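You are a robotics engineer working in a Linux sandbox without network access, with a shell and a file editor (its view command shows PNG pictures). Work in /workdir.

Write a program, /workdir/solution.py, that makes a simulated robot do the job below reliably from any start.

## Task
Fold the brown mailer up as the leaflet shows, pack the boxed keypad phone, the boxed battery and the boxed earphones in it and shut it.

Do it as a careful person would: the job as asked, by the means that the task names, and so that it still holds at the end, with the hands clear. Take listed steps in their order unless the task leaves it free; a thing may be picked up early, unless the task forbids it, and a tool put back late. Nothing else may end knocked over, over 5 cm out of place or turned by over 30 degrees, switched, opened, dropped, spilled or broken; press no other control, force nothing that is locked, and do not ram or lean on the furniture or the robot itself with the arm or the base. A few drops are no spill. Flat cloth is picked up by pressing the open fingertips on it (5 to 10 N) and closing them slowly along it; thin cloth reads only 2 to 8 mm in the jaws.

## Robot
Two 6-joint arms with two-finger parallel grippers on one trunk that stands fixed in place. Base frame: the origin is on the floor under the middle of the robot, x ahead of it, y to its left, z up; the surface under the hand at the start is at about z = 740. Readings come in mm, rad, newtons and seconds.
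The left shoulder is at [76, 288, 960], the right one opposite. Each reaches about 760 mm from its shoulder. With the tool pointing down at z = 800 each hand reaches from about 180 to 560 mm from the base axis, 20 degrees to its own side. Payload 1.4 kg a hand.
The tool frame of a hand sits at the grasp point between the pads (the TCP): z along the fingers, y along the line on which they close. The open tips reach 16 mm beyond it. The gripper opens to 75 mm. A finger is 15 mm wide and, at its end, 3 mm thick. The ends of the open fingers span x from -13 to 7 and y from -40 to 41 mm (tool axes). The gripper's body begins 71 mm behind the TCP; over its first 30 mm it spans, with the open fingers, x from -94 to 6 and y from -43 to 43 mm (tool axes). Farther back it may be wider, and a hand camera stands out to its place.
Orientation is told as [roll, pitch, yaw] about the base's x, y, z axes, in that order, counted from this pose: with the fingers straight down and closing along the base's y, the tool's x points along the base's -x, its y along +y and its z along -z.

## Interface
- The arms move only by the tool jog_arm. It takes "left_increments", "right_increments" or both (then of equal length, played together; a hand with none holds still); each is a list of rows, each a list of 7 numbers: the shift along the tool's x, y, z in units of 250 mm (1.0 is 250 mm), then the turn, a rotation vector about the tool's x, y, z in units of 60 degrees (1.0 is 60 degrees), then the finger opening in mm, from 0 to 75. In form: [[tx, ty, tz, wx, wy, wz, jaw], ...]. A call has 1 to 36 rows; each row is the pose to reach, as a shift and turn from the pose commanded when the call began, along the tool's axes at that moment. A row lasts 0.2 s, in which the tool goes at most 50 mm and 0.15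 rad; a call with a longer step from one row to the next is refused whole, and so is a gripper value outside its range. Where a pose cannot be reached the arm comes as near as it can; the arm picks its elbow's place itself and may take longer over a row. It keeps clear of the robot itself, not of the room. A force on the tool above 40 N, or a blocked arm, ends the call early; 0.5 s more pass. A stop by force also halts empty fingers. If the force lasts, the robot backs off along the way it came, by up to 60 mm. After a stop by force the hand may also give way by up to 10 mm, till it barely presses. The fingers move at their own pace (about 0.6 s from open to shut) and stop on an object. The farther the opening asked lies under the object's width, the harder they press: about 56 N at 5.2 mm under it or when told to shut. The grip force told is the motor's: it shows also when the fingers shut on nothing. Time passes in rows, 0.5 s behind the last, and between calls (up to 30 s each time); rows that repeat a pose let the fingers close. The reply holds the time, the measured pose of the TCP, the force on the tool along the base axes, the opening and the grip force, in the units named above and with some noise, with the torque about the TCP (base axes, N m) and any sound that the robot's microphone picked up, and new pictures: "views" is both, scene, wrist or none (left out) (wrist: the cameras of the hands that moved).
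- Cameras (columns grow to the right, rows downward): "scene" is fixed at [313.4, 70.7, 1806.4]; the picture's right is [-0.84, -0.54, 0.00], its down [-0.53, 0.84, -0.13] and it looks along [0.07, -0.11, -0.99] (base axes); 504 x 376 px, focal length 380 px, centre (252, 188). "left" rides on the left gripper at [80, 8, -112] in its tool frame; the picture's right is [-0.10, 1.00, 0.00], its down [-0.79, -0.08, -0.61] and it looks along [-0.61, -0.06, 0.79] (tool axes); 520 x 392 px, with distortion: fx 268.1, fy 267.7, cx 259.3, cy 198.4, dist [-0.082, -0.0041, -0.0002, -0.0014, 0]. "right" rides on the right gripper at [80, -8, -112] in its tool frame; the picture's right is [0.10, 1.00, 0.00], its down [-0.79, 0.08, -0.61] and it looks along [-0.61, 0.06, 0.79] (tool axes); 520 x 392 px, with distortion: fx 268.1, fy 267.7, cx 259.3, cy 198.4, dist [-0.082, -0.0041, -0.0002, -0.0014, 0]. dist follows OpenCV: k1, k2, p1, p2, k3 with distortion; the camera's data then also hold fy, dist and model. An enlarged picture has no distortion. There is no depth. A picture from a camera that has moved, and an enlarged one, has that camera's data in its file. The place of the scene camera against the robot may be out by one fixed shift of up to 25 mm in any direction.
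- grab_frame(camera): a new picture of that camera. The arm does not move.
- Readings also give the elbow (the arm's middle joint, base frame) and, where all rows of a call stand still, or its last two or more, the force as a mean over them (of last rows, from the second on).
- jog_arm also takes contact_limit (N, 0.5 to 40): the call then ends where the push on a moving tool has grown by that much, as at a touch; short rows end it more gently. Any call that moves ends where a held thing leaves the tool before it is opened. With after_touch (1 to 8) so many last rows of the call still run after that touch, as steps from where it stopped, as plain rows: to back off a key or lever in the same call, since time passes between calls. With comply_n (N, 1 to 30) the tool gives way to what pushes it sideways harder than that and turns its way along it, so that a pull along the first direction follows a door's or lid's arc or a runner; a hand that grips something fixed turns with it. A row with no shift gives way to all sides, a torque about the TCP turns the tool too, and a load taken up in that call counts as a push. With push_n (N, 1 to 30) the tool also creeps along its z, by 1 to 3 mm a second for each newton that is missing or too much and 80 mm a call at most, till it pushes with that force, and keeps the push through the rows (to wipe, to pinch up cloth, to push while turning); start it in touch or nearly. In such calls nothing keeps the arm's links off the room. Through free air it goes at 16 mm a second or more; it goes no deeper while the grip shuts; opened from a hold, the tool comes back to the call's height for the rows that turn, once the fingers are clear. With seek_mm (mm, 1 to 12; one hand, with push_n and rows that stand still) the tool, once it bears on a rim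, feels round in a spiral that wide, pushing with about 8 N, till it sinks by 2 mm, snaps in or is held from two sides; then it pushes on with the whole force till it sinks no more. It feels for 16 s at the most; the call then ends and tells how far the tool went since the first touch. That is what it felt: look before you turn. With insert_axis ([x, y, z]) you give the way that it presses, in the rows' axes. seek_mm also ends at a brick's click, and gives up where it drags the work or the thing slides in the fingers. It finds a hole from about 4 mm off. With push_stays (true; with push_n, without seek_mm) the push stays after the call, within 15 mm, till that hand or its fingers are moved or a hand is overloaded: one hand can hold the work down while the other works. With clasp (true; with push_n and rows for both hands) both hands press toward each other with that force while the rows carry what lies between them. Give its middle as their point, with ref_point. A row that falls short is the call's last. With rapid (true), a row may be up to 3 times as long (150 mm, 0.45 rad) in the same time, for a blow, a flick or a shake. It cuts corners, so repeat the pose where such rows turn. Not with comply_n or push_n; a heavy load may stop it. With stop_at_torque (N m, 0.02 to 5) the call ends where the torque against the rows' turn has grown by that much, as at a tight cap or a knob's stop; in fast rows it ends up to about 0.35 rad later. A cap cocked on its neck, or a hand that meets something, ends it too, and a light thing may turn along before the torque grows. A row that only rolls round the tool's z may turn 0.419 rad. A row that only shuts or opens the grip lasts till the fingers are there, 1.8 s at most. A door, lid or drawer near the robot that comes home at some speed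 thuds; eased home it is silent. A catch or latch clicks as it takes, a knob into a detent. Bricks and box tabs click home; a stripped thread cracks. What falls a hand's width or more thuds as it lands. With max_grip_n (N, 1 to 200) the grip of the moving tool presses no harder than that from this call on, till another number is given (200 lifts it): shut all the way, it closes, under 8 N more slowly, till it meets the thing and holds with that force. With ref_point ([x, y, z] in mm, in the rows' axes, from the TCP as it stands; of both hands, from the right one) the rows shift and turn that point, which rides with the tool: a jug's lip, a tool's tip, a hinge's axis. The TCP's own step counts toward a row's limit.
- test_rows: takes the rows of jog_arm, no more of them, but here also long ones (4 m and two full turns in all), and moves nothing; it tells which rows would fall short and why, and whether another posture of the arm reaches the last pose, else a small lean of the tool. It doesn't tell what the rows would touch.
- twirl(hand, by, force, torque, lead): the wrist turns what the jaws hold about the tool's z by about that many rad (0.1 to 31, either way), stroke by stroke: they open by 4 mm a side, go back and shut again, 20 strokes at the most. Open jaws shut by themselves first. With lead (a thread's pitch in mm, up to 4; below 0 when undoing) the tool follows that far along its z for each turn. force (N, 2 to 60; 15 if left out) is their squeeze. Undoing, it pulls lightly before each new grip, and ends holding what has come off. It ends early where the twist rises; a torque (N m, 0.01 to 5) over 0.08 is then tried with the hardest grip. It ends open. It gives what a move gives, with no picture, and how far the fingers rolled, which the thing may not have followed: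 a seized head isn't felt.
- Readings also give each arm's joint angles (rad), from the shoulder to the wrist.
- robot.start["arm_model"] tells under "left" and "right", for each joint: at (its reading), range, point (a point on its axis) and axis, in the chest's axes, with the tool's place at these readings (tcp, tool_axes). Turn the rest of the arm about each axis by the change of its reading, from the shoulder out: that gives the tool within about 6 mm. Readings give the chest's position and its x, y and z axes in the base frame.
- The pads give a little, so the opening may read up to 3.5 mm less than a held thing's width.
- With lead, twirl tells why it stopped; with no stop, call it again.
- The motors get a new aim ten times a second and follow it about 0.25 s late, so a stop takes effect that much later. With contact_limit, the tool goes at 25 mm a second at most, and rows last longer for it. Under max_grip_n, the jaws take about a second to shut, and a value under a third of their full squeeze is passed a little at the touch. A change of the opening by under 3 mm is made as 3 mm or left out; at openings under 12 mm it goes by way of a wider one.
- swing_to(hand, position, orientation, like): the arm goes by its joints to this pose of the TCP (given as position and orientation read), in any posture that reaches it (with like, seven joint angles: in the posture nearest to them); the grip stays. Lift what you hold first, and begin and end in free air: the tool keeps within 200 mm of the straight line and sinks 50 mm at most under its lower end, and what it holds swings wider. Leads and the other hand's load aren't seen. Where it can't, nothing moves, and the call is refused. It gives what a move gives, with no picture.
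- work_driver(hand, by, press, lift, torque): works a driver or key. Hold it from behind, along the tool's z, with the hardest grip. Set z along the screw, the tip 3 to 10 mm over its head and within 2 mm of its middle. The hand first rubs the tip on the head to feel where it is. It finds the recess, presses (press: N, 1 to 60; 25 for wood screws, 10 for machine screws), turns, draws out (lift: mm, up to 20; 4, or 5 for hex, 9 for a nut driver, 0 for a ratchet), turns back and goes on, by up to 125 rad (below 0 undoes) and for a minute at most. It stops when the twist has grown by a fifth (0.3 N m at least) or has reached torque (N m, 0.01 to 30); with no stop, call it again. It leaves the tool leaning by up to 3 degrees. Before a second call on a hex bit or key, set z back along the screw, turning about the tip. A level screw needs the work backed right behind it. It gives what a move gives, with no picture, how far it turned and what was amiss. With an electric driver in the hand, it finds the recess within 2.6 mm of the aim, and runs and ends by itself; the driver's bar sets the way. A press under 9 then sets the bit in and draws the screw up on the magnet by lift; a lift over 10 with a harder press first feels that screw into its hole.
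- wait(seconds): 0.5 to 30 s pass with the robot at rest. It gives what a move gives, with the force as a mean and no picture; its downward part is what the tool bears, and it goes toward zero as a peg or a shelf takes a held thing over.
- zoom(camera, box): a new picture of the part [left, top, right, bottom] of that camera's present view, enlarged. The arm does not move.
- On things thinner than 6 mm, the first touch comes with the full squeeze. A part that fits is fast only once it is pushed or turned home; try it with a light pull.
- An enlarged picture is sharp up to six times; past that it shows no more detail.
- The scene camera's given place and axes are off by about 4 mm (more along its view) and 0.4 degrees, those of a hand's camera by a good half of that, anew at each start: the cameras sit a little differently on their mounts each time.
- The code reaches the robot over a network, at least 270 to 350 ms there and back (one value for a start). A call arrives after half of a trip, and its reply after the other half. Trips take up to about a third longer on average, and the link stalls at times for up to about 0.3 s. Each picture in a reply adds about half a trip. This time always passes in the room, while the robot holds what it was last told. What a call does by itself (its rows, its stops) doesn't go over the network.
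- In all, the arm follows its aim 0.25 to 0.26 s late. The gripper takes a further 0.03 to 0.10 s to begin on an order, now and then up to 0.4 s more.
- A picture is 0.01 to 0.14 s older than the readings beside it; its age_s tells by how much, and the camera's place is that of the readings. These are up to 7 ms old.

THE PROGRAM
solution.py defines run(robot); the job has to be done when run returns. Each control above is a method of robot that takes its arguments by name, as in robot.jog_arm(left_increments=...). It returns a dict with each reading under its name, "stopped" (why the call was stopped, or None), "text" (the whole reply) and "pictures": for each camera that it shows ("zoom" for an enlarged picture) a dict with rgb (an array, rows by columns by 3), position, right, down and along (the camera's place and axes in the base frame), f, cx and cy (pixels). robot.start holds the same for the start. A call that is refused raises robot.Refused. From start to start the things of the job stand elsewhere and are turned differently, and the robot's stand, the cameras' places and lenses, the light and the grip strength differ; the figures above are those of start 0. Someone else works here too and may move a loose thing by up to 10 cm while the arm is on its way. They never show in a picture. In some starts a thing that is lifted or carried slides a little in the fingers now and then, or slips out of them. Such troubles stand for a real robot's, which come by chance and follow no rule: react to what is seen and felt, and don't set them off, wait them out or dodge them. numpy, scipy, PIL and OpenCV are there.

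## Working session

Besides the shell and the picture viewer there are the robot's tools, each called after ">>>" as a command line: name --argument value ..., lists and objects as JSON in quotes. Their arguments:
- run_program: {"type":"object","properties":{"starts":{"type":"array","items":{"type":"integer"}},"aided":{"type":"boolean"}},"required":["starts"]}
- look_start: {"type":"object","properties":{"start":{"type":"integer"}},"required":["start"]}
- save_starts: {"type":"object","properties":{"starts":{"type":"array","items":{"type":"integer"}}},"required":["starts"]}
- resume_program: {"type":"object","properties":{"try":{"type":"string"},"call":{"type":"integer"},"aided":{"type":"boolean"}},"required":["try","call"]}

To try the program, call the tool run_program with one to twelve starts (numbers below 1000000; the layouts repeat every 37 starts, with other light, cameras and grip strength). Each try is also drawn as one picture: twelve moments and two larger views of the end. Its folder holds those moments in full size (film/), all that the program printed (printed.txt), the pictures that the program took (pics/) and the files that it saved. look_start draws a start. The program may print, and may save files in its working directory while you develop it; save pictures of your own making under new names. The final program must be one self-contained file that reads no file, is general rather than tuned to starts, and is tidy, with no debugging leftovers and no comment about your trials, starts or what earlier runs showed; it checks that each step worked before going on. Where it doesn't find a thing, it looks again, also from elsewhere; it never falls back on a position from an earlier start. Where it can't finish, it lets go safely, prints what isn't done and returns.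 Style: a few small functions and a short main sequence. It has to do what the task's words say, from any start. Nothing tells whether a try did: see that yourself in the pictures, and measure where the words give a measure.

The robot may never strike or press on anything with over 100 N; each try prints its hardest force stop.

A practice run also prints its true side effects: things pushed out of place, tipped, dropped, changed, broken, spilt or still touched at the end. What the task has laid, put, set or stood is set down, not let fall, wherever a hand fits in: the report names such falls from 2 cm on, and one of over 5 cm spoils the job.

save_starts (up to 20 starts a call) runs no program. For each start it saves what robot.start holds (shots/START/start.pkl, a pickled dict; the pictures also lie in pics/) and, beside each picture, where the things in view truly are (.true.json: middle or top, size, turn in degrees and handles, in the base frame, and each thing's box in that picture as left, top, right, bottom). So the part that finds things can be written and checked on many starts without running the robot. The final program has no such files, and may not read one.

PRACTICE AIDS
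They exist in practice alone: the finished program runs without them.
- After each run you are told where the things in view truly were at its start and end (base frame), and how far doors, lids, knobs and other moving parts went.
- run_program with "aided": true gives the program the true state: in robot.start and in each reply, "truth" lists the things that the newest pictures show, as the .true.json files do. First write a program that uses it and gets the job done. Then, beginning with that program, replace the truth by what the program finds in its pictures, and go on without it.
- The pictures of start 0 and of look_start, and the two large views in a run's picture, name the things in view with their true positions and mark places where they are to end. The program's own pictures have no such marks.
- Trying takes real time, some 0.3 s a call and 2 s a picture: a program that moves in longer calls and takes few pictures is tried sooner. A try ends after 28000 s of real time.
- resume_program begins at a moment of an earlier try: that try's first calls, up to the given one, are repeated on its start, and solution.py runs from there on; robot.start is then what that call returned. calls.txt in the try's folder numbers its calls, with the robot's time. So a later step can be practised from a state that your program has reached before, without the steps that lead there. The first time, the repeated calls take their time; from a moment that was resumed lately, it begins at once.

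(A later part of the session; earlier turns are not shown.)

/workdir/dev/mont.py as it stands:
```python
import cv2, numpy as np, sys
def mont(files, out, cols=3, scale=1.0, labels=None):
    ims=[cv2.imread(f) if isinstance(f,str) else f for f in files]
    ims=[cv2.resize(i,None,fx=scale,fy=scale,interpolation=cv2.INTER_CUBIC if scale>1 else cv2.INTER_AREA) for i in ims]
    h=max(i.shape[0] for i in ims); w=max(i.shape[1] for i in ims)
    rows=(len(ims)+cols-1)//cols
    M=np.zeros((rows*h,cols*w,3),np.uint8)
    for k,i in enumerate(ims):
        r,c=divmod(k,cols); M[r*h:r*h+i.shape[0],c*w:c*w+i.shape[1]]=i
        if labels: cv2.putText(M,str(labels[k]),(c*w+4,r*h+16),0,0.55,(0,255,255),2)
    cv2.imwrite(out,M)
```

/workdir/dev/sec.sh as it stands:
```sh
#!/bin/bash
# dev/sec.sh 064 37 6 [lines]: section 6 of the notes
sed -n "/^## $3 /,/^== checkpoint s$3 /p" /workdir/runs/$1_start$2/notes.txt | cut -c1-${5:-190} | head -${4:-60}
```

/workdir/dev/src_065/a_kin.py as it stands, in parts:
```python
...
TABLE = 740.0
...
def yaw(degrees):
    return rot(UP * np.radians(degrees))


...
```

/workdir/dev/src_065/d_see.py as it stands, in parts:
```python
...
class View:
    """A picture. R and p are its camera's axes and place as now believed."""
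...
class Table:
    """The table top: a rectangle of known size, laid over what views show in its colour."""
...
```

```bash
cd /workdir; python dev/tr.py 066:44 66 92 l beL bac; echo; python dev/tr.py 066:93 48 63 l beL bac; echo; for s in 40 41 43 47 48 51 55 58 59 70; do echo == $s; dev/sec.sh 066 $s 2 70 200 | grep -E "beL=[0-9.]*/| 3 l|pried" | head -5; done
```

```text
66 183s  l(61 190 67) w75 beL=32.5 bac=0.0 M(397 -2) 2 
67 186s  l(60 190 67) w75 beL=32.5 bac=0.0 M(397 -2) 2 
68 190s  l(96 148 42) w75 beL=32.5 bac=0.0 M(397 -2) 2 
69 194s  l(117 84 37) w75 beL=37.4 bac=0.4 M(397 -2) 2 
70 195s  l(120 81 43) w75 beL=40.1 bac=6.4 M(398 -2) 1 
71 197s  l(121 80 45) w75 beL=42.8 bac=8.8 M(399 -2) 0 
72 198s  l(115 79 48) w75 beL=46.9 bac=11.9 M(399 -2) 0 
73 199s  l(102 76 65) w75 beL=95.1 bac=2.9 M(399 -3) 0 
74 200s  l(97 70 72) w75 beL=106.7 bac=0.9 M(399 -3) 0 
75 201s  l(100 71 70) w75 beL=105.1 bac=0.0 M(399 -3) 0 
76 202s  l(105 76 65) w75 beL=98.7 bac=0.0 M(399 -3) 0 
77 204s  l(96 79 63) w75 beL=89.1 bac=0.0 M(399 -3) 0 
78 205s  l(96 79 64) w75 beL=89.0 bac=0.0 M(399 -3) 0 
79 206s  l(95 79 64) w75 beL=90.5 bac=0.0 M(399 -3) 0 
80 207s  l(85 78 68) w75 beL=92.6 bac=0.0 M(399 -3) 0 
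81 208s  l(85 78 70) w75 beL=92.8 bac=0.0 M(399 -3) 0 
82 210s  l(77 78 73) w75 beL=92.4 bac=0.0 M(399 -3) 0 
83 210s  l(77 78 74) w75 beL=92.5 bac=0.0 M(399 -3) 0 
84 212s  l(68 79 78) w75 beL=92.0 bac=0.0 M(399 -3) 0 
85 215s  l(89 158 51) w75 beL=56.8 bac=0.0 M(399 -3) 0 
86 218s  l(43 184 134) w0 beL=56.8 bac=0.0 M(399 -3) 0 
87 221s  l(43 184 134) w0 beL=56.8 bac=0.0 M(400 -2) 0 
88 225s  l(103 144 41) w75 beL=56.8 bac=0.0 M(400 -2) 0 
89 229s  l(121 79 39) w75 beL=63.6 bac=0.0 M(400 -2) 0 
90 230s  l(130 70 67) w75 beL=102.0 bac=0.0 M(400 -3) -1 
91 232s  l(128 62 74) w75 beL=113.3 bac=0.0 M(400 -3) -1 
92 233s  l(128 71 56) w75 beL=108.0 bac=0.0 M(400 -3) -1 

48 141s  l(59 190 67) w75 beL=11.7 bac=0.0 M(395 -8) -3 
49 144s  l(59 190 67) w75 beL=11.7 bac=0.0 M(395 -8) -3 
50 148s  l(97 150 42) w75 beL=11.7 bac=0.0 M(395 -8) -3 
51 152s  l(119 85 38) w75 beL=28.7 bac=1.5 M(395 -8) -3 
52 153s  l(120 83 44) w75 beL=30.8 bac=6.1 M(396 -8) -3 
53 154s  l(121 82 45) w75 beL=31.9 bac=7.3 M(396 -8) -4 
54 156s  l(115 81 49) w75 beL=30.2 bac=11.8 M(396 -8) -4 
55 157s  l(109 80 53) w75 beL=28.1 bac=16.0 M(396 -8) -4 
56 158s  l(108 81 56) w75 beL=28.2 bac=19.4 M(396 -8) -4 
57 159s  l(107 81 57) w75 beL=28.4 bac=21.0 M(396 -8) -4 
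58 160s  l(96 81 67) w75 beL=26.9 bac=36.0 M(397 -8) -4 
59 162s  l(89 81 70) w75 beL=26.1 bac=41.8 M(397 -8) -4 
60 163s  l(82 80 73) w75 beL=25.4 bac=48.9 M(397 -8) -4 
61 164s  l(70 80 79) w75 beL=23.1 bac=63.5 M(397 -8) -4 
62 168s  l(90 160 51) w75 beL=14.5 bac=25.2 M(397 -8) -4 
63 170s  l(44 187 134) w0 beL=14.5 bac=25.2 M(397 -8) -4 

== 40
74  see 196 (396.4 -10.5) -1.0 /(397 -8) -1 beL=10.3/11.0
78 3 l(109 94 9) F(1.0 -4.3 3.4) w75.0 g2 M(398 -8) h-2 t0 beL=31.4 bac=6.9
87 pried l(84 91 46) F(-5.2 -4.2 4.4) w75.0 g2 M(399 -8) h-3 t0 beL=23.9 bac=64.9
89  see 137 (399.3 -10.9) -2.5 /(399 -8) -2 bac=25.8/26.0 beL=13.6/14.7
107  see 139 (398.4 -11.6) -2.8 /(400 -8) -3 bac=54.3/54.5 beL=11.3/13.3 beR=-1.0/-0.0
== 41
118  see 190 (392.6 -18.8) -3.2 /(393 -17) -3 beL=10.9/11.4
122 3 l(108 97 5) F(1.5 -5.4 2.9) w75.0 g0  beL=30 bac=1.7 lid=-2.3
138 pried l(85 91 45) F(-4.7 -5.0 5.0) w75.0 g0 M(395 -19) h-5 t0 beL=35.5 bac=63.1 lid=0 feR=1.4
140  see 140 (394.3 -21.4) -4.9 /(395 -19) -5 bac=24.9/25.1 beL=16.3/17.5
175  see 134 (401.2 -15.7) -0.8 /(402 -13) 0 bac=53.9/54.4 beL=13.5/15.6 beR=-1.6/-0.2
== 43
54  see 185 (392.9 -12.1) -3.0 /(398 -16) -3 beL=10.7/11.5
58 3 l(107 96 7) F(1.3 -5.1 2.9) w74.9 g2  beL=30 bac=2 lid=-2.4
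69 pried l(85 91 45) F(-4.7 -4.3 4.8) w74.9 g2 M(401 -17) h-5 t0 beL=27.3 bac=63.2 lid=0.1 feR=1.2
71  see 129 (395.3 -14.1) -4.8 /(401 -17) -5 bac=25.2/25.3 beL=12.8/14.1
89  see 135 (395.1 -15.2) -5.2 /(402 -18) -5 bac=54.4/54.7 beL=10.6/12.6 beR=-0.8/-0.1
== 47
42  see 197 (405.2 -15.3) 0.0 /(413 -11) 0 beL=12.1/12.7
46 3 l(109 93 9) F(0.5 -3.7 3.4) w74.9 g0 M(415 -12) h-1 t0 beL=31.6 bac=6.1
55 pried l(84 91 44) F(-5.2 -4.2 5.1) w74.9 g1  beL=28.9 bac=61.6
57  see 124 (406.3 -17.2) -1.3 /(415 -12) -1 bac=24.5/24.6 beL=13.9/15.2
75  see 142 (406.9 -17.9) -2.0 /(416 -13) -1 bac=55.2/55.4 beL=11.3/13.5 beR=-1.5/-0.5
== 48
68  see 198 (405.8 -5.6) -1.0 /(402 -11) -1 beL=8.8/9.6
72 3 l(107 95 9) F(1.0 -4.5 3.2) w75.1 g0 M(403 -11) h-2 t0 beL=31.1 bac=5.8
82 pried l(84 91 44) F(-4.0 -5.7 5.8) w75.1 g0 M(404 -12) h-3 t0 beL=26.6 bac=64.1
84  see 139 (407.3 -7.8) -2.8 /(404 -12) -3 bac=25.6/25.7 beL=13.4/14.7
102  see 140 (406.6 -8.7) -3.2 /(405 -12) -3 bac=54.5/54.9 beL=11.0/13.1 beR=-1.7/-0.2
== 51
65  see 196 (411.2 -7.6) 5.1 /(418 -9) 5 beL=12.1/12.7
69 3 l(109 94 10) F(0.6 -4.2 2.9) w75.1 g0 M(419 -9) h4 t0 beL=32.1 bac=7.1
79 pried l(85 91 45) F(-4.7 -5.8 4.6) w75.1 g0 M(420 -10) h4 t0 beL=29.8 bac=62.2
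81  see 103 (413.2 -8.7) 3.6 /(420 -10) 4 bac=24.7/25.2 beL=14.1/15.4
99  see 150 (414.0 -10.4) 2.7 /(422 -10) 3 bac=55.2/55.1 beL=11.7/13.7 beR=-1.2/-0.3
== 55
49  see 196 (403.8 -7.4) -0.7 /(412 -6) -1 beL=10.9/11.7
53 3 l(109 94 10) F(0.7 -4.1 3.4) w75.0 g0 M(413 -7) h-2 t0 beL=31.1 bac=5.6
62 pried l(86 91 45) F(-5.8 -4.3 3.9) w75.0 g0 M(414 -7) h-2 t0 beL=25.8 bac=61.6
64  see 149 (406.7 -7.7) -2.1 /(414 -7) -2 bac=24.6/24.7 beL=13.7/15.0
82  see 145 (406.0 -8.9) -2.6 /(415 -8) -3 bac=55.3/55.4 beL=11.2/13.4 beR=-1.3/-0.2
== 58
66  see 200 (407.2 -3.6) -2.0 /(417 -3) -2 beL=11.2/11.9
70 3 l(110 94 9) F(0.4 -3.8 3.5) w75.0 g0 M(419 -3) h-3 t0 beL=32.1 bac=6.3
79 pried l(85 91 44) F(-5.4 -4.4 6.0) w75.0 g0 M(419 -4) h-3 t0 bac=63.7
81  see 146 (410.2 -4.8) -3.6 /(419 -4) -3 bac=25.4/25.5 beL=14.2/15.3
99  see 133 (410.0 -6.0) -4.6 /(421 -5) -4 bac=55.1/55.4 beL=11.3/13.6 beR=-2.0/-0.3
== 59
65  see 195 (394.6 -13.8) 5.3 /(394 -7) 6 beL=10.6/11.2
69 3 l(108 95 7) F(0.5 -3.9 3.9) w74.9 g0 M(394 -8) h5 t0 beL=31.3 bac=3.7 lid=-4.6
85 pried l(84 91 45) F(-4.7 -4.9 5.9) w74.9 g0 M(396 -9) h4 t0 beL=27.9 bac=63.5 beR=1.3 lid=-0.3 feR=1.4
87  see 105 (396.1 -15.7) 3.8 /(396 -9) 4 bac=24.4/25.4 beL=13.4/15.0
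105  see 148 (397.0 -16.7) 3.0 /(397 -9) 4 bac=54.6/54.9 beL=11.3/13.3 beR=-1.7/0.3
== 70
63  see 194 (401.9 -3.2) 6.0 /(401 -9) 5 beL=11.3/12.1
67 3 l(109 94 10) F(0.6 -4.0 3.0) w75.0 g1 M(403 -9) h5 t0 beL=30.9 bac=6.1
75 pried l(85 91 45) F(-4.7 -4.6 4.2) w75.0 g0 M(404 -9) h4 t0 beL=23.7 bac=60.3
77  see 130 (403.8 -4.8) 4.5 /(404 -9) 4 bac=23.7/23.9 beL=13.3/14.8
96  see 142 (404.4 -6.3) 3.7 /(405 -10) 3 bac=55.3/55.4 beL=10.6/13.0 beR=-1.2/-0.3
```

```bash
cd /workdir; ls runs/066_start48 | head -20; ls runs/066_start48/film; cat runs/066_start48/printed.txt | tail -30 | cut -c1-250; ls runs | tail -30
```

```text
calls.txt
ck_s0.pkl
ck_s1.pkl
ck_s2.pkl
ck_s3.pkl
ck_s4.pkl
ck_s5.pkl
ck_s6.pkl
ck_s7.pkl
ck_s8.pkl
film
film.png
log.pkl
notes.txt
p0002.pkl
p0003.pkl
p0004.pkl
p0005.pkl
p0006.pkl
p0007.pkl
00_0s.png
01_48s.png
02_83s.png
03_129s.png
04_195s.png
05_271s.png
06_422s.png
07_585s.png
08_768s.png
09_905s.png
10_1063s.png
11_1212s.png
Trouble: an arm met something unforeseen
Trouble: an arm met something unforeseen
Trouble: an arm met something unforeseen
Trouble: an arm met something unforeseen
Trouble: an arm met something unforeseen
Trouble: an arm met something unforeseen
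Trouble: an arm met something unforeseen
Trouble: an arm met something unforeseen
FAILED packing the battery 605
060_start30
061_start30
062_start24
063_start0
063_start12
063_start9
064_start37
064_start38
064_start39
064_start42
064_start45
064_start46
064_start49
064_start54
064_start56
064_start57
064_start68
064_start71
066_start40
066_start41
066_start43
066_start44
066_start47
066_start48
066_start51
066_start55
066_start58
066_start59
066_start70
066_start93
```

```bash
cd /workdir; for s in 40 41 43 47 48 51 55 58 59 70; do echo == $s; dev/sec.sh 066 $s 2 120 200 | grep -E "^[0-9]+ (122|132|170) |see.*bac" | tail -7 | cut -c1-170; done
```

```text
== 40
89  see 137 (399.3 -10.9) -2.5 /(399 -8) -2 bac=25.8/26.0 beL=13.6/14.7
105 122 l(-2 107 111) F(-2.2 -0.2 -1.4) r(-32 24 5) F(4.0 -0.6 -9.8) M(400 -8) h-3 t1 wL=8.5 bac=115.6 lid=8.2 oR=1.3 oL=-5.2 rL=3.6
107  see 139 (398.4 -11.6) -2.8 /(400 -8) -3 bac=54.3/54.5 beL=11.3/13.3 beR=-1.0/-0.0
119 122 l(-5 109 109) F(-1.4 -0.4 -1.2) r(8 157 1) F(0.8 -2.1 -13.5) M(399 -8) h-2 t1 wL=5.6 beL=8.5 oL=-3.3 rL=1.8 lid=5.2
123 132 l(3 66 73) F(-1.2 -0.2 -1.6) r(8 157 1) F(0.8 -2.1 -13.5)  wL=1.5 beL=5 bac=128.8
133 170 l(7 29 22) F(-1.4 -2.0 -21.1) r(8 156 1) F(0.8 -1.7 -13.1) M(385 -6) h2 t0 bac=147.6 beR=-25.1 beL=-25.3
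135  see 145 (383.2 -9.2) 2.8 /(384 -6) 3 bac=86.1/85.8 beL=-9.7/-7.2 beR=-10.3/-9.6
== 41
156  see 408 (399.8 -13.3) 0.4 /(401 -12) 1 bac=22.0/None
173 122 l(-1 108 111) F(-3.1 -1.3 -2.1) r(-31 23 7) F(3.9 -0.4 -10.1) M(402 -13) h0 t1 wL=12.7 bac=115 lid=10.7 oR=1.4 oL=-6.2 rL=4.4
175  see 134 (401.2 -15.7) -0.8 /(402 -13) 0 bac=53.9/54.4 beL=13.5/15.6 beR=-1.6/-0.2
187 122 l(-2 108 110) F(-2.3 -0.7 -1.3) r(9 157 1) F(0.6 -1.8 -13.2) M(397 -12) h2 t1 wL=6.2 oR=1.4 oL=-6.1 lid=5.1 rL=2.7
191 132 l(1 68 71) F(-1.7 -0.6 -1.9) r(9 157 1) F(0.6 -1.8 -13.2)  wL=2.2 beL=5.5 bac=128.2 oL=-3.2
203 170 l(16 28 23) F(-4.8 -3.2 -21.5) r(9 157 0) F(0.5 -1.7 -13.2)  bac=149.1 beR=-29.5 beL=-29.7
205  see 132 (392.2 -13.8) 2.6 /(393 -11) 3 bac=86.7/86.7 beL=-11.1/-8.6 beR=-32.0/-12.2
== 43
71  see 129 (395.3 -14.1) -4.8 /(401 -17) -5 bac=25.2/25.3 beL=12.8/14.1
87 122 l(-3 107 111) F(-2.0 -0.4 -1.5) r(-31 25 6) F(3.6 -0.6 -9.9) M(402 -18) h-5 t1 wL=9.1 bac=116.7 lid=8.8 oL=-5.2 rL=3.7
89  see 135 (395.1 -15.2) -5.2 /(402 -18) -5 bac=54.4/54.7 beL=10.6/12.6 beR=-0.8/-0.1
101 122 l(-4 108 110) F(-1.1 -0.3 -1.2) r(9 158 1) F(0.9 -2.2 -13.8) M(401 -17) h-5 t1 wL=5.1 beL=7.8 oL=-3.1 lid=5.1 rL=1.8
105 132 l(2 68 71) F(-1.1 -0.1 -1.3) r(9 158 1) F(0.9 -2.2 -13.8)  wL=1.5 beL=4.3 bac=131.1
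118 170 l(15 27 21) F(-4.2 -1.6 -20.9) r(9 158 1) F(0.8 -2.2 -14.1)  bac=151.3 beR=-37.8 beL=-37.8
120  see 150 (388.9 -13.4) -2.8 /(395 -16) -3 bac=89.0/89.0 beL=-20.3/-18.6 beR=-19.5/-18.6
== 47
57  see 124 (406.3 -17.2) -1.3 /(415 -12) -1 bac=24.5/24.6 beL=13.9/15.2
73 122 l(-3 108 110) F(-2.1 -0.5 -1.6) r(-32 25 5) F(3.8 -0.5 -9.8) M(416 -13) h-1 t1 wL=9.5 bac=117 lid=8.6 feR=1.3 oR=1.4 oL=-5.8 rL=4.1
75  see 142 (406.9 -17.9) -2.0 /(416 -13) -1 bac=55.2/55.4 beL=11.3/13.5 beR=-1.5/-0.5
87 122 l(-2 108 111) F(-1.5 -0.4 -1.3) r(9 158 0) F(0.6 -2.1 -13.3) M(415 -12) h-1 t1 wL=5.2 oR=1.3 oL=-5.7 lid=5.1 rL=2.6
91 132 l(3 66 72) F(-1.1 -0.3 -1.9) r(9 158 -0) F(0.6 -2.0 -13.2) M(415 -12) h-1 t0 wL=1.5 beL=3.4 oL=-2 bac=129.8
103 170 l(16 28 22) F(-4.0 -3.3 -21.4) r(9 158 -0) F(0.6 -2.0 -13.1)  bac=151.1 beR=-37.2 beL=-37.2
105  see 147 (397.4 -16.1) 1.3 /(407 -11) 2 bac=88.8/88.9 beL=-20.3/-18.2 beR=-50.0/-18.2
== 48
84  see 139 (407.3 -7.8) -2.8 /(404 -12) -3 bac=25.6/25.7 beL=13.4/14.7
100 122 l(-2 108 111) F(-1.9 -1.0 -1.8) r(-31 26 5) F(3.3 -0.7 -9.5) M(405 -12) h-3 t1 wL=8.8 bac=116.3 lid=8.1 oR=1.3 oL=-5.4 rL=3.8
102  see 140 (406.6 -8.7) -3.2 /(405 -12) -3 bac=54.5/54.9 beL=11.0/13.1 beR=-1.7/-0.2
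114 122 l(-1 109 111) F(-1.1 -1.1 -1.4) r(9 158 1) F(0.8 -2.2 -13.6) M(405 -12) h-3 t1 wL=5.2 oR=1.2 oL=-5.5 lid=5 rL=2.5
118 132 l(-1 68 71) F(-0.8 -0.0 -1.3) r(9 158 1) F(0.8 -2.2 -13.6) M(404 -11) h-3 t1 wL=1.5 beL=3.2 oL=-2.1 bac=132
129 170 l(13 27 21) F(-3.3 -1.7 -21.6) r(9 158 1) F(0.8 -2.1 -13.6)  bac=149.2 beR=-29.9 beL=-30
131  see 152 (394.8 -7.6) 1.4 /(392 -10) 2 bac=86.9/87.0 beL=-14.3/-12.0 beR=-13.7/-12.8
== 51
81  see 103 (413.2 -8.7) 3.6 /(420 -10) 4 bac=24.7/25.2 beL=14.1/15.4
97 122 l(-1 107 111) F(-1.8 -0.8 -1.6) r(-32 23 5) F(4.6 -0.4 -10.7) M(422 -10) h3 t1 wL=9.6 bac=116 lid=8.7 feR=1.3 oR=1.4 oL=-5.6 rL=4
99  see 150 (414.0 -10.4) 2.7 /(422 -10) 3 bac=55.2/55.1 beL=11.7/13.7 beR=-1.2/-0.3
111 122 l(-2 108 109) F(-1.6 -0.8 -1.4) r(10 158 0) F(0.7 -2.2 -13.3) M(421 -10) h3 t1 wL=5.7 oR=1.3 oL=-6 rL=2.8 lid=5.1
115 132 l(2 68 72) F(-1.1 -0.8 -2.1) r(10 157 0) F(0.7 -2.2 -13.3)  wL=1.5 beL=4.7 oL=-3 bac=130.3
127 170 l(16 27 23) F(-3.8 -3.1 -21.5) r(10 157 0) F(0.7 -2.1 -13.2)  bac=152.1 beR=-40.9 beL=-40.9
129  see 145 (406.7 -8.6) 5.6 /(414 -9) 6 bac=89.9/89.9 beL=-22.3/-20.7 beR=-50.0/-20.7
== 55
64  see 149 (406.7 -7.7) -2.1 /(414 -7) -2 bac=24.6/24.7 beL=13.7/15.0
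80 122 l(-2 108 111) F(-2.0 -0.4 -1.5) r(-32 25 6) F(4.3 -0.6 -10.0) M(415 -8) h-3 t1 wL=9.6 bac=116.1 lid=8.2 feR=1.3 oR=1.3 oL=-5.4 rL=3.8
82  see 145 (406.0 -8.9) -2.6 /(415 -8) -3 bac=55.3/55.4 beL=11.2/13.4 beR=-1.3/-0.2
94 122 l(-3 108 110) F(-1.7 -0.0 -1.2) r(8 158 1) F(0.8 -2.2 -13.4) M(415 -7) h-2 t1 wL=5.4 oR=1.2 oL=-5.8 rL=2.7 lid=5.1
98 132 l(1 67 72) F(-1.1 -0.6 -2.1) r(8 158 1) F(0.8 -2.2 -13.6) M(414 -7) h-2 t1 wL=1.4 beL=3.4 oL=-2.2 bac=131.1
111 170 l(15 27 22) F(-3.6 -2.2 -21.2) r(8 158 1) F(0.8 -2.2 -13.7)  bac=152.1 beR=-40.2 beL=-40.2
113  see 156 (397.7 -5.7) 0.7 /(406 -5) 1 bac=89.7/89.9 beL=-22.5/-20.7 beR=-32.0/-20.7
== 58
81  see 146 (410.2 -4.8) -3.6 /(419 -4) -3 bac=25.4/25.5 beL=14.2/15.3
97 122 l(-2 108 111) F(-2.0 -0.4 -1.4) r(-32 24 5) F(4.1 -0.6 -9.8) M(421 -5) h-4 t1 wL=9.8 bac=116.5 lid=8.6 feR=1.3 oR=1.4 oL=-5.7 rL=4
99  see 133 (410.0 -6.0) -4.6 /(421 -5) -4 bac=55.1/55.4 beL=11.3/13.6 beR=-2.0/-0.3
111 122 l(-2 109 111) F(-1.2 -0.8 -1.6) r(8 157 0) F(1.0 -1.9 -13.0) M(420 -5) h-4 t1 wL=5.8 oR=1.3 oL=-5.9 rL=2.7 lid=5.2
115 132 l(3 67 71) F(-1.0 -0.2 -1.8) r(8 157 0) F(1.0 -1.9 -13.0) M(420 -4) h-4 t1 wL=1.4 beL=3.9 lid=4.3 oL=-2.5 bac=131.1
129 170 l(15 25 21) F(-3.3 -0.1 -21.1) r(8 157 0) F(0.9 -1.8 -13.0)  bac=151.1 beR=-37.1 beL=-37.1
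131  see 159 (403.5 -4.2) -1.9 /(414 -3) -2 bac=89.0/89.1 beL=-20.0/-17.9 beR=-18.7/-17.9
== 59
87  see 105 (396.1 -15.7) 3.8 /(396 -9) 4 bac=24.4/25.4 beL=13.4/15.0
103 122 l(-0 108 112) F(-2.3 -0.6 -1.9) r(-32 24 6) F(4.6 -0.5 -10.4) M(397 -9) h4 t1 wL=10.3 bac=114.9 beL=14.1 lid=9.6 oL=-5 rL=3.7
105  see 148 (397.0 -16.7) 3.0 /(397 -9) 4 bac=54.6/54.9 beL=11.3/13.3 beR=-1.7/0.3
117 122 l(-2 109 110) F(-1.5 -0.5 -1.1) r(9 158 0) F(0.6 -2.1 -13.2) M(397 -9) h4 t1 wL=5.6 oR=1 oL=-5.7 rL=2.7 lid=5.2
121 132 l(1 68 72) F(-1.3 0.1 -1.4) r(9 158 -0) F(0.6 -2.1 -13.1) M(396 -9) h4 t1 wL=1.5 beL=4.1 oL=-2.6 bac=131
133 170 l(17 28 22) F(-5.9 -3.1 -21.1) r(9 158 -0) F(0.6 -2.0 -13.1)  bac=150.4 beR=-34.7 beL=-34.8
135  see 133 (386.4 -15.5) 6.8 /(386 -8) 7 bac=88.6/88.4 beL=-18.3/-16.4 beR=-23.0/-16.4
== 70
77  see 130 (403.8 -4.8) 4.5 /(404 -9) 4 bac=23.7/23.9 beL=13.3/14.8
94 122 l(-3 108 110) F(-2.0 -0.7 -1.7) r(-32 25 6) F(5.1 -0.7 -11.4) M(405 -10) h3 t1 wL=10.2 bac=116.9 lid=8.6 feR=1.3 oR=1.4 oL=-5.5 rL=3.9
96  see 142 (404.4 -6.3) 3.7 /(405 -10) 3 bac=55.3/55.4 beL=10.6/13.0 beR=-1.2/-0.3
108 122 l(-3 108 110) F(-1.5 -0.1 -1.2) r(9 157 2) F(0.8 -2.5 -14.3) M(405 -10) h4 t1 wL=6 oR=1.3 oL=-5.7 lid=5.1 rL=2.6
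112 132 l(1 68 72) F(-1.3 0.1 -1.6) r(9 157 2) F(0.8 -2.5 -14.5)  wL=2.4 beL=4.1 oL=-2.6 bac=130.8
125 170 l(15 26 21) F(-4.4 -1.4 -21.1) r(9 157 2) F(0.8 -2.4 -14.5)  bac=150.8 beR=-35.9 beL=-36
127  see 139 (395.7 -4.5) 6.7 /(397 -8) 6 bac=88.9/88.7 beL=-19.5/-16.7 beR=-23.0/-16.7
```

View /workdir/runs/066_start48/film.png

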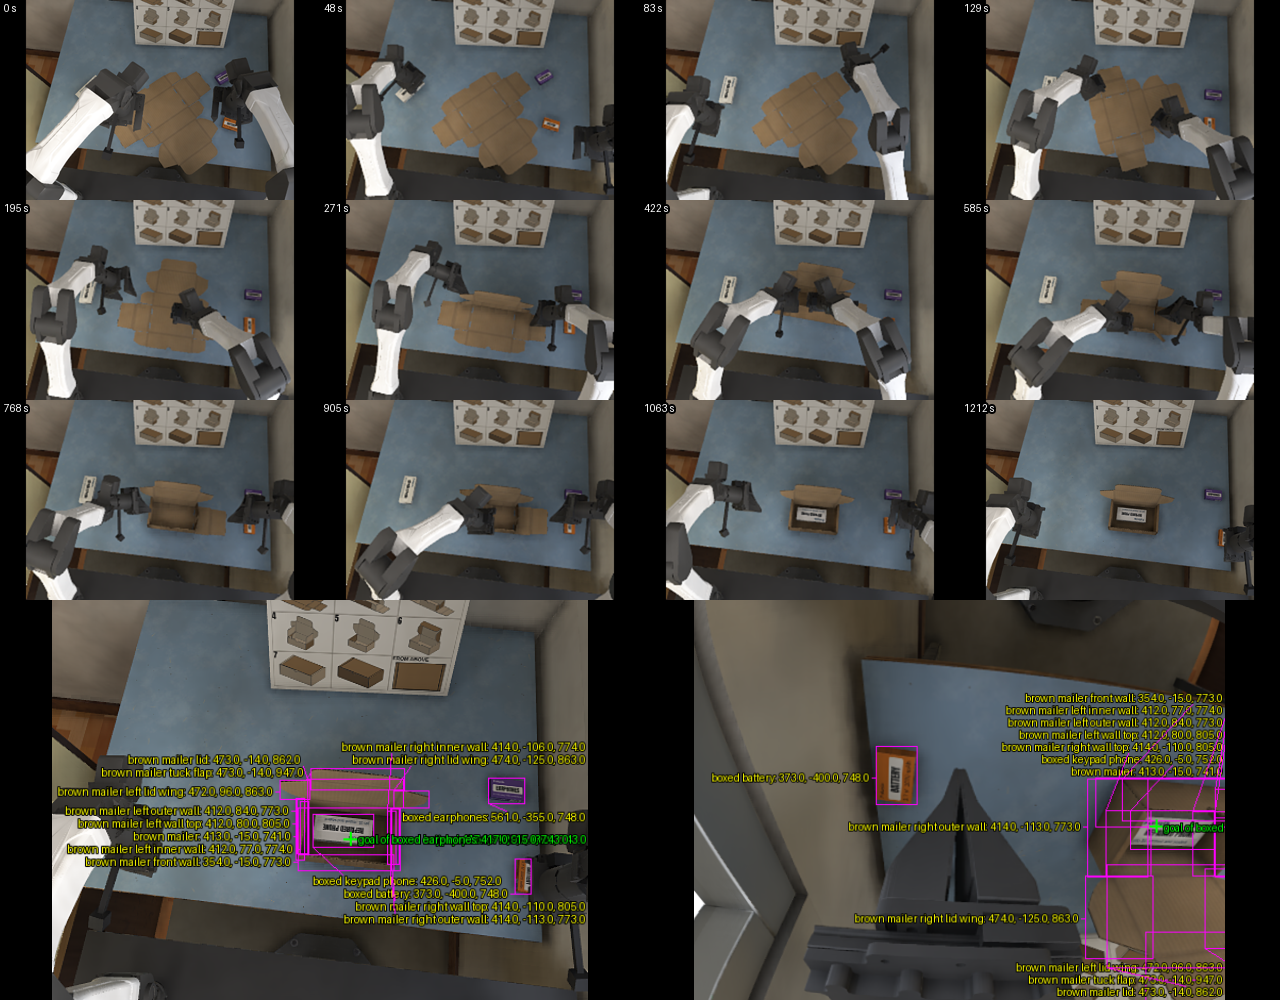

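```bash
cd /workdir; grep -l "roll_side:1136" runs/06[46]_start*/notes.txt; grep -B3 "roll_side:1136" runs/066_start*/notes.txt | cut -c1-230; grep -c TROUBLE runs/06[46]_start*/notes.txt; cat > /tmp/t.py <<'E'
import sys,pickle; sys.path.insert(0,'/workdir/dev')
from dry import *
for k in range(37):
    t=Table([View(pickle.load(open(f'/workdir/shots/{k}/start.pkl','rb'))['pictures']['scene'])])
    p=(np.array([422,-10,TABLE])-t.middle)@yaw(t.heading)
    print(k,'h',t.heading,'mid',t.middle[:2],'near %.0f left %.0f right %.0f'%(375+p[0],500-p[1],500+p[1]))
E
python /tmp/t.py
```

```text
runs/066_start43/notes.txt
runs/066_start48/notes.txt
runs/066_start43/notes.txt-419 lifted r(-35 145 114) F(-0.9 -0.5 2.0) w56.4 g1 l(-60 52 35) F(0.3 -1.9 -12.2) w2.3 g60  iR=8 rR=33.3 feR=86.3 oR=45.5
runs/066_start43/notes.txt-421  see 270 (421.4 -12.8) -0.5 /(428 -14) -1 oR=18.2/None rR=18.0/17.3
runs/066_start43/notes.txt-  STOP 422 stopped in row 3 (right hand): the arm was blocked; the commanded pose is now the measured one
runs/066_start43/notes.txt:422 TROUBLE an arm met something unforeseen @fold_side:1222 roll_side:1136 move:669 l(-58 50 38) F(0.0 0.0 0.0) w2.3 g60 r(-19 243 68) F(0.0 -0.0 0.0) M(428 -16) h-1 t0 iR=0.9 rR=17.3 oR=18
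--
runs/066_start43/notes.txt-447 square r(48 122 116) F(-3.0 -1.6 0.3) l(-60 47 37) F(0.1 -1.7 -12.3) w2.3 g60 M(426 -15) h-1 t1 wR=10 oR=12.4
runs/066_start43/notes.txt-448 off r(82 193 120) F(-2.0 -2.2 -0.7)  wR=1.2 bac=90.9
runs/066_start43/notes.txt-  STOP 449 stopped in row 4 (right hand): the arm was blocked; the commanded pose is now the measured one
runs/066_start43/notes.txt:449 TROUBLE an arm met something unforeseen @fold_side:1222 roll_side:1136 move:669 l(-57 46 40) F(0.0 0.0 0.0) w2.3 g60 r(25 233 74) F(0.0 -0.0 0.0) M(427 -17) h-1 t1 
--
runs/066_start48/notes.txt-407 lifted r(-35 146 113) F(-0.6 -0.9 2.3) w55.6 g1 l(-61 48 37) F(-0.0 -1.5 -12.0) w2.4 g58 M(420 -10) h0 t0 fro=89.2 iR=8.4 rR=9.2 feR=86.9 oR=57.7
runs/066_start48/notes.txt-409  see 264 (422.5 -8.1) -0.4 /(420 -10) 0 oR=24.6/None rR=2.3/0.9
runs/066_start48/notes.txt-  STOP 410 stopped in row 3 (right hand): the arm was blocked; the commanded pose is now the measured one
runs/066_start48/notes.txt:410 TROUBLE an arm met something unforeseen @fold_side:1222 roll_side:1136 move:669 l(-59 47 40) F(0.0 0.0 0.0) w2.4 g58 r(-19 244 75) F(0.0 -0.0 0.0) M(421 -11) h0 t0 iR=1 rR=0.9 bac=88.4
--
runs/066_start48/notes.txt-433 square r(47 122 117) F(-1.5 -1.0 -0.5) l(-60 48 36) F(-0.2 -1.3 -11.6) w2.4 g58 M(418 -11) h0 t1 wR=11.3 fro=90.5 oR=14.8
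runs/066_start48/notes.txt-434 off r(76 188 117) F(0.1 -0.9 -0.4)  wR=1.2 bac=90
runs/066_start48/notes.txt-  STOP 435 stopped in row 4 (right hand): the arm was blocked; the commanded pose is now the measured one
runs/066_start48/notes.txt:435 TROUBLE an arm met something unforeseen @fold_side:1222 roll_side:1136 move:669 l(-58 47 39) F(0.0 0.0 0.0) w2.4 g58 r(-0 236 75) F(0.0 -0.0 0.0) M(419 -13) h0 t1 
runs/064_start37/notes.txt:2
runs/064_start38/notes.txt:1
runs/064_start39/notes.txt:6
runs/064_start42/notes.txt:1
runs/064_start45/notes.txt:7
runs/064_start46/notes.txt:3
runs/064_start49/notes.txt:1
runs/064_start54/notes.txt:3
runs/064_start56/notes.txt:7
runs/064_start57/notes.txt:1
runs/064_start68/notes.txt:8
runs/064_start71/notes.txt:0
runs/066_start40/notes.txt:0
runs/066_start41/notes.txt:2
runs/066_start43/notes.txt:3
runs/066_start44/notes.txt:0
runs/066_start47/notes.txt:0
runs/066_start48/notes.txt:8
runs/066_start51/notes.txt:0
runs/066_start55/notes.txt:0
runs/066_start58/notes.txt:0
runs/066_start59/notes.txt:0
runs/066_start70/notes.txt:0
runs/066_start93/notes.txt:8
0 h -1 mid [620. -44.] near 176 left 469 right 531
1 h -1 mid [572.  68.] near 226 left 581 right 419
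2 h -2 mid [564.  68.] near 236 left 583 right 417
3 h 0 mid [556.  44.] near 241 left 554 right 446
4 h 0 mid [532.  52.] near 265 left 562 right 438
5 h -1 mid [564.  20.] near 234 left 532 right 468
6 h 0 mid [532.  44.] near 265 left 554 right 446
7 h 1 mid [620.  68.] near 176 left 575 right 425
8 h 0 mid [676.  12.] near 121 left 522 right 478
9 h 1 mid [580.   4.] near 217 left 511 right 489
10 h -1 mid [620.  12.] near 177 left 525 right 475
11 h 1 mid [612.  60.] near 184 left 567 right 433
12 h -1 mid [572.  52.] near 226 left 565 right 435
13 h 1 mid [572.  28.] near 224 left 535 right 465
14 h -1 mid [660. -12.] near 137 left 502 right 498
15 h 0 mid [572. -12.] near 225 left 498 right 502
16 h -1 mid [580.  12.] near 217 left 525 right 475
17 h -1 mid [564. -44.] near 232 left 468 right 532
18 h -1 mid [676.   4.] near 121 left 518 right 482
19 h 0 mid [724.  -4.] near 73 left 506 right 494
20 h -2 mid [572.  60.] near 228 left 575 right 425
21 h -1 mid [612.  52.] near 186 left 565 right 435
22 h 1 mid [556. -44.] near 242 left 464 right 536
23 h -44 mid [ 540. -396.] near 22 left 304 right 696
24 h -1 mid [564.  60.] near 234 left 572 right 428
25 h -45 mid [ 596. -412.] near -32 left 339 right 661
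26 h 1 mid [668.   4.] near 129 left 510 right 490
27 h -45 mid [ 548. -412.] near 2 left 305 right 695
28 h -1 mid [580.  68.] near 218 left 581 right 419
29 h 0 mid [572.  20.] near 225 left 530 right 470
30 h 1 mid [668. -28.] near 129 left 478 right 522
31 h 1 mid [668.  28.] near 128 left 534 right 466
32 h -1 mid [620.  52.] near 178 left 565 right 435
33 h 1 mid [604.  68.] near 192 left 575 right 425
34 h 1 mid [532.  52.] near 264 left 560 right 440
35 h 0 mid [572.   4.] near 225 left 514 right 486
36 h 1 mid [620.  68.] near 176 left 575 right 425
```

```bash
cd /workdir; dev/sec.sh 066 41 6 75 200
```

```text
## 6 folding the left wall
410  see 518 (428.2 -10.5) -0.6 /(429 -9) 0 oL=1.0/0.5
414  see 256 (428.8 -10.0) -0.7 /(429 -9) -1 bac=76.4/76.3
424 square l(49 123 118) F(-1.3 -1.1 -1.2) r(-61 47 38) F(0.1 -1.7 -12.6) w2.5 g58 M(429 -9) h-1 t2 wL=6.3 fro=92.3 bac=92.3
425 off l(75 187 120) F(-0.0 -0.8 -0.3) M(429 -9) h-1 t0 fro=90 wL=2.2 bac=87.6 lid=1.5
428 lifted l(-32 147 116) F(-0.2 -1.6 -0.7) w56.5 g0 r(-61 47 38) F(0.2 -1.7 -12.7) w2.5 g58  iL=8.5 rL=10.5 feL=87.1 oL=57 beL=82.6
430  see 244 (428.0 -7.3) -0.8 /(429 -9) -1 oL=24.3/None rL=3.6/2.0
432 under l(-19 215 43) F(1.3 -2.6 -1.3)  iL=0.9 rL=2 oL=24.2 feL=82.7 bac=82.6 beL=78.8
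444 88 25 l(-21 83 116) F(0.5 -3.2 -1.8)  iL=6 rL=8.3 feL=90 oL=90.4 beL=90
453 90 90 l(-19 48 69) F(0.7 -0.9 -4.6) w58.1 g1  rL=80.9 iL=15.3 oL=84.4 beL=88.4 bac=80.8
458 90 130 l(-20 54 36) F(-1.2 1.1 -1.3) w46.3 g1  iL=58.2 rL=76.9 oL=87.8 bac=81.9
461 90 160 l(-22 72 23) F(-0.2 0.7 -2.9) w24.9 g1  iL=86.1 oL=88.8
462 14 l(-21 90 21) F(0.2 0.9 0.2) w13.7 g0  iL=105.7 rL=69.2
463 7 l(-21 92 21) F(0.1 0.6 0.1) w8.6 g36  iL=111
464 13 l(-21 91 21) F(-0.1 0.7 0.2) w12.7 g0  iL=108.8
465 wedge16 l(-21 88 21) F(-0.0 3.3 -1.9) w12.9 g2  iL=110.8
466 wedge24 l(-22 89 21) F(0.3 4.4 -2.9) w13.5 g5  
467 wedge32 l(-22 91 21) F(-0.2 5.8 -3.1) w14.0 g8  
468 wedge40 l(-22 92 21) F(-0.3 7.3 -3.0) w14.3 g17 M(429 -8) h-1 t0 
  STOP 469 stopped in row 8 (left hand): the held thing left the tool; the commanded pose is now the measured o
471 ease12 l(-28 90 8) F(-1.1 3.2 -4.5) w13.1 g2 M(430 -8) h-1 t0 iL=108.8 rL=71.3
472 ease4 l(-27 90 6) F(-1.5 1.6 -4.0) w13.0 g1  
473 ease-8 l(-28 89 5) F(-2.0 -0.0 -3.6) w13.0 g1 M(430 -8) h0 t0 
474 eased l(-25 95 6) F(0.5 -0.1 -2.2) w12.9 g1  
475 caged l(-25 95 6) F(0.5 -0.1 -2.2) w12.9 g1 M(430 -7) h0 t0 
476 7 l(-27 94 14) F(-0.8 0.7 3.3) w8.6 g39 M(430 -6) h0 t0 iL=111 rL=69
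477 13 l(-28 95 15) F(-0.3 0.3 2.2) w12.7 g0 M(429 -6) h0 t0 
478 hard l(-28 94 15) F(0.0 0.5 2.0) w8.4 g58 M(430 -6) h0 t0 
479 shut l(-28 94 15) F(-0.0 0.5 0.7) w9.1 g10  
480 slid l(-31 97 12) F(-0.8 0.8 -14.0) w9.1 g10  iL=108.5 rL=71.6
481 eased l(-28 94 13) F(1.0 0.3 -2.6) w9.1 g10  
482 caged l(-28 96 13) F(0.6 0.1 -2.2) w14.2 g0  iL=109.9 rL=69.2
483 7 l(-28 95 16) F(0.1 0.4 1.8) w8.6 g37 M(430 -5) h0 t0 iL=111.5
484 13 l(-28 95 16) F(0.4 0.1 1.1) w12.7 g0 M(429 -5) h0 t0 
485 wedge16 l(-28 92 16) F(0.6 2.8 -1.1) w13.7 g6  
486 wedge24 l(-29 93 16) F(0.5 4.3 -1.6) w14.3 g10  iL=110.8 rL=69.2
487 wedge32 l(-29 94 16) F(0.3 5.8 -1.7) w14.4 g17  
488 wedge40 l(-29 95 16) F(0.2 7.3 -1.7) w14.7 g19 M(430 -5) h0 t1 rL=70.5
  STOP 489 stopped in row 11 (left hand): the held thing left the tool; the commanded pose is now the measured 
491 ease12 l(-28 93 11) F(-0.8 2.7 -6.2) w13.1 g2 M(431 -5) h0 t0 rL=69.6
492 ease4 l(-28 93 8) F(-1.2 1.2 -5.0) w12.9 g1  iL=109.4 rL=70.6
493 ease-8 l(-28 90 5) F(-1.4 0.0 -3.7) w12.8 g0 M(431 -4) h0 t0 
494 eased l(-25 96 6) F(0.7 -0.1 -2.3) w12.7 g1  
495 caged l(-25 96 6) F(0.6 -0.1 -2.2) w12.7 g0  
496 up l(-25 95 87) F(0.4 -0.7 0.3) w19.8 g0  iL=66 feL=86 rL=42.8 oL=51.6 beL=80.7
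498  see 354 (428.9 -1.6) -0.3 /(431 -4) 0 oL=50.2/50.9
499  see 354 (428.7 -1.1) -0.2 /(431 -4) 0 oL=49.7/50.9 rL=45.5/42.8 iL=63.5/65.9
503  see 197 (424.1 -0.7) -0.0 /(425 -3) 0 bac=82.5/81.5
514 square l(49 122 119) F(0.3 -2.1 0.1) r(-60 47 35) F(0.0 -1.2 -11.1) w2.4 g58 M(425 -3) h0 t2 wL=6.4 fro=92.3 beL=87.2 oL=48.9 bac=90.6 feL=88.3
515 off l(74 188 117) F(3.0 -1.4 0.6) M(425 -3) h0 t0 fro=90.1 wL=2.2 bac=86.7 beL=83.8
516 again l(-23 145 31) F(3.0 -4.5 -1.7) w74.8 g0  feL=86.7
521 stood l(-23 99 50) F(1.5 -2.9 -2.1) w74.9 g0  feL=89.1 oL=82.7 beL=88.4 bac=85.1
525 90 105 l(-25 47 55) F(0.9 -1.9 -2.3) w55.9 g0  iL=72.1 rL=47.4 oL=79.7
526 90 120 l(-22 49 46) F(1.4 -2.0 -3.3) w51.0 g0  iL=78 rL=50.1 oL=82.6
528 90 130 l(-21 53 33) F(1.2 -1.2 -2.4) w46.1 g0  iL=86.8 oL=85.8 rL=52.9
529 90 140 l(-20 59 31) F(0.8 -1.1 -1.7) w39.6 g0  iL=88.9 oL=87 rL=57.8
532 90 150 l(-20 65 27) F(0.5 -0.2 -2.0) w33.7 g1  iL=94.2 oL=87.9 rL=59.5
533 90 160 l(-21 73 24) F(0.6 -0.2 -2.2) w26.8 g0  iL=100.2 rL=63.3
534 14 l(-21 90 23) F(0.6 0.2 -1.1) w14.0 g1  iL=108.6 oL=89.8 rL=67.4
535 7 l(-20 91 23) F(0.6 0.4 -1.0) w8.6 g35  iL=111.9
536 13 l(-20 91 23) F(0.5 0.3 -1.0) w12.7 g1  iL=110.1
537 wedge16 l(-21 88 22) F(0.5 2.8 -3.3) w13.1 g2  iL=111.1 rL=68.9
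  STOP 538 stopped in row 2 (left hand): the held thing left the tool; the commanded pose is now the measured o
540 wedge24 l(-20 88 22) F(-0.0 4.3 -3.3) w13.4 g4 M(426 -4) h0 t0 
541 wedge32 l(-20 89 22) F(-0.2 5.6 -3.9) w14.1 g9  
542 wedge40 l(-20 90 22) F(-0.4 7.0 -4.0) w14.5 g18  iL=109.1 rL=71
  STOP 543 stopped in row 8 (left hand): the held thing left the tool; the commanded pose is now the measured o
545 ease12 l(-27 90 9) F(-1.0 2.8 -5.3) w13.4 g2 M(427 -1) h0 t0 iL=112.1 rL=67.8
546 ease4 l(-25 90 7) F(-2.2 1.1 -4.3) w13.3 g0  rL=68.7
547 ease-8 l(-26 89 6) F(-2.4 -0.4 -3.5) w13.3 g0  
548 eased l(-22 94 6) F(-0.1 -1.0 -2.6) w13.2 g0  
549 caged l(-22 94 6) F(-0.1 -1.0 -2.6) w13.2 g0  
550 7 l(-24 94 13) F(-1.2 0.2 3.8) w8.7 g36 M(427 0) h0 t0 iL=112.6 rL=67.4
551 13 l(-26 95 15) F(-0.3 -0.4 1.6) w12.8 g1  
552 hard l(-25 94 16) F(-0.5 0.0 2.1) w8.4 g58  
```

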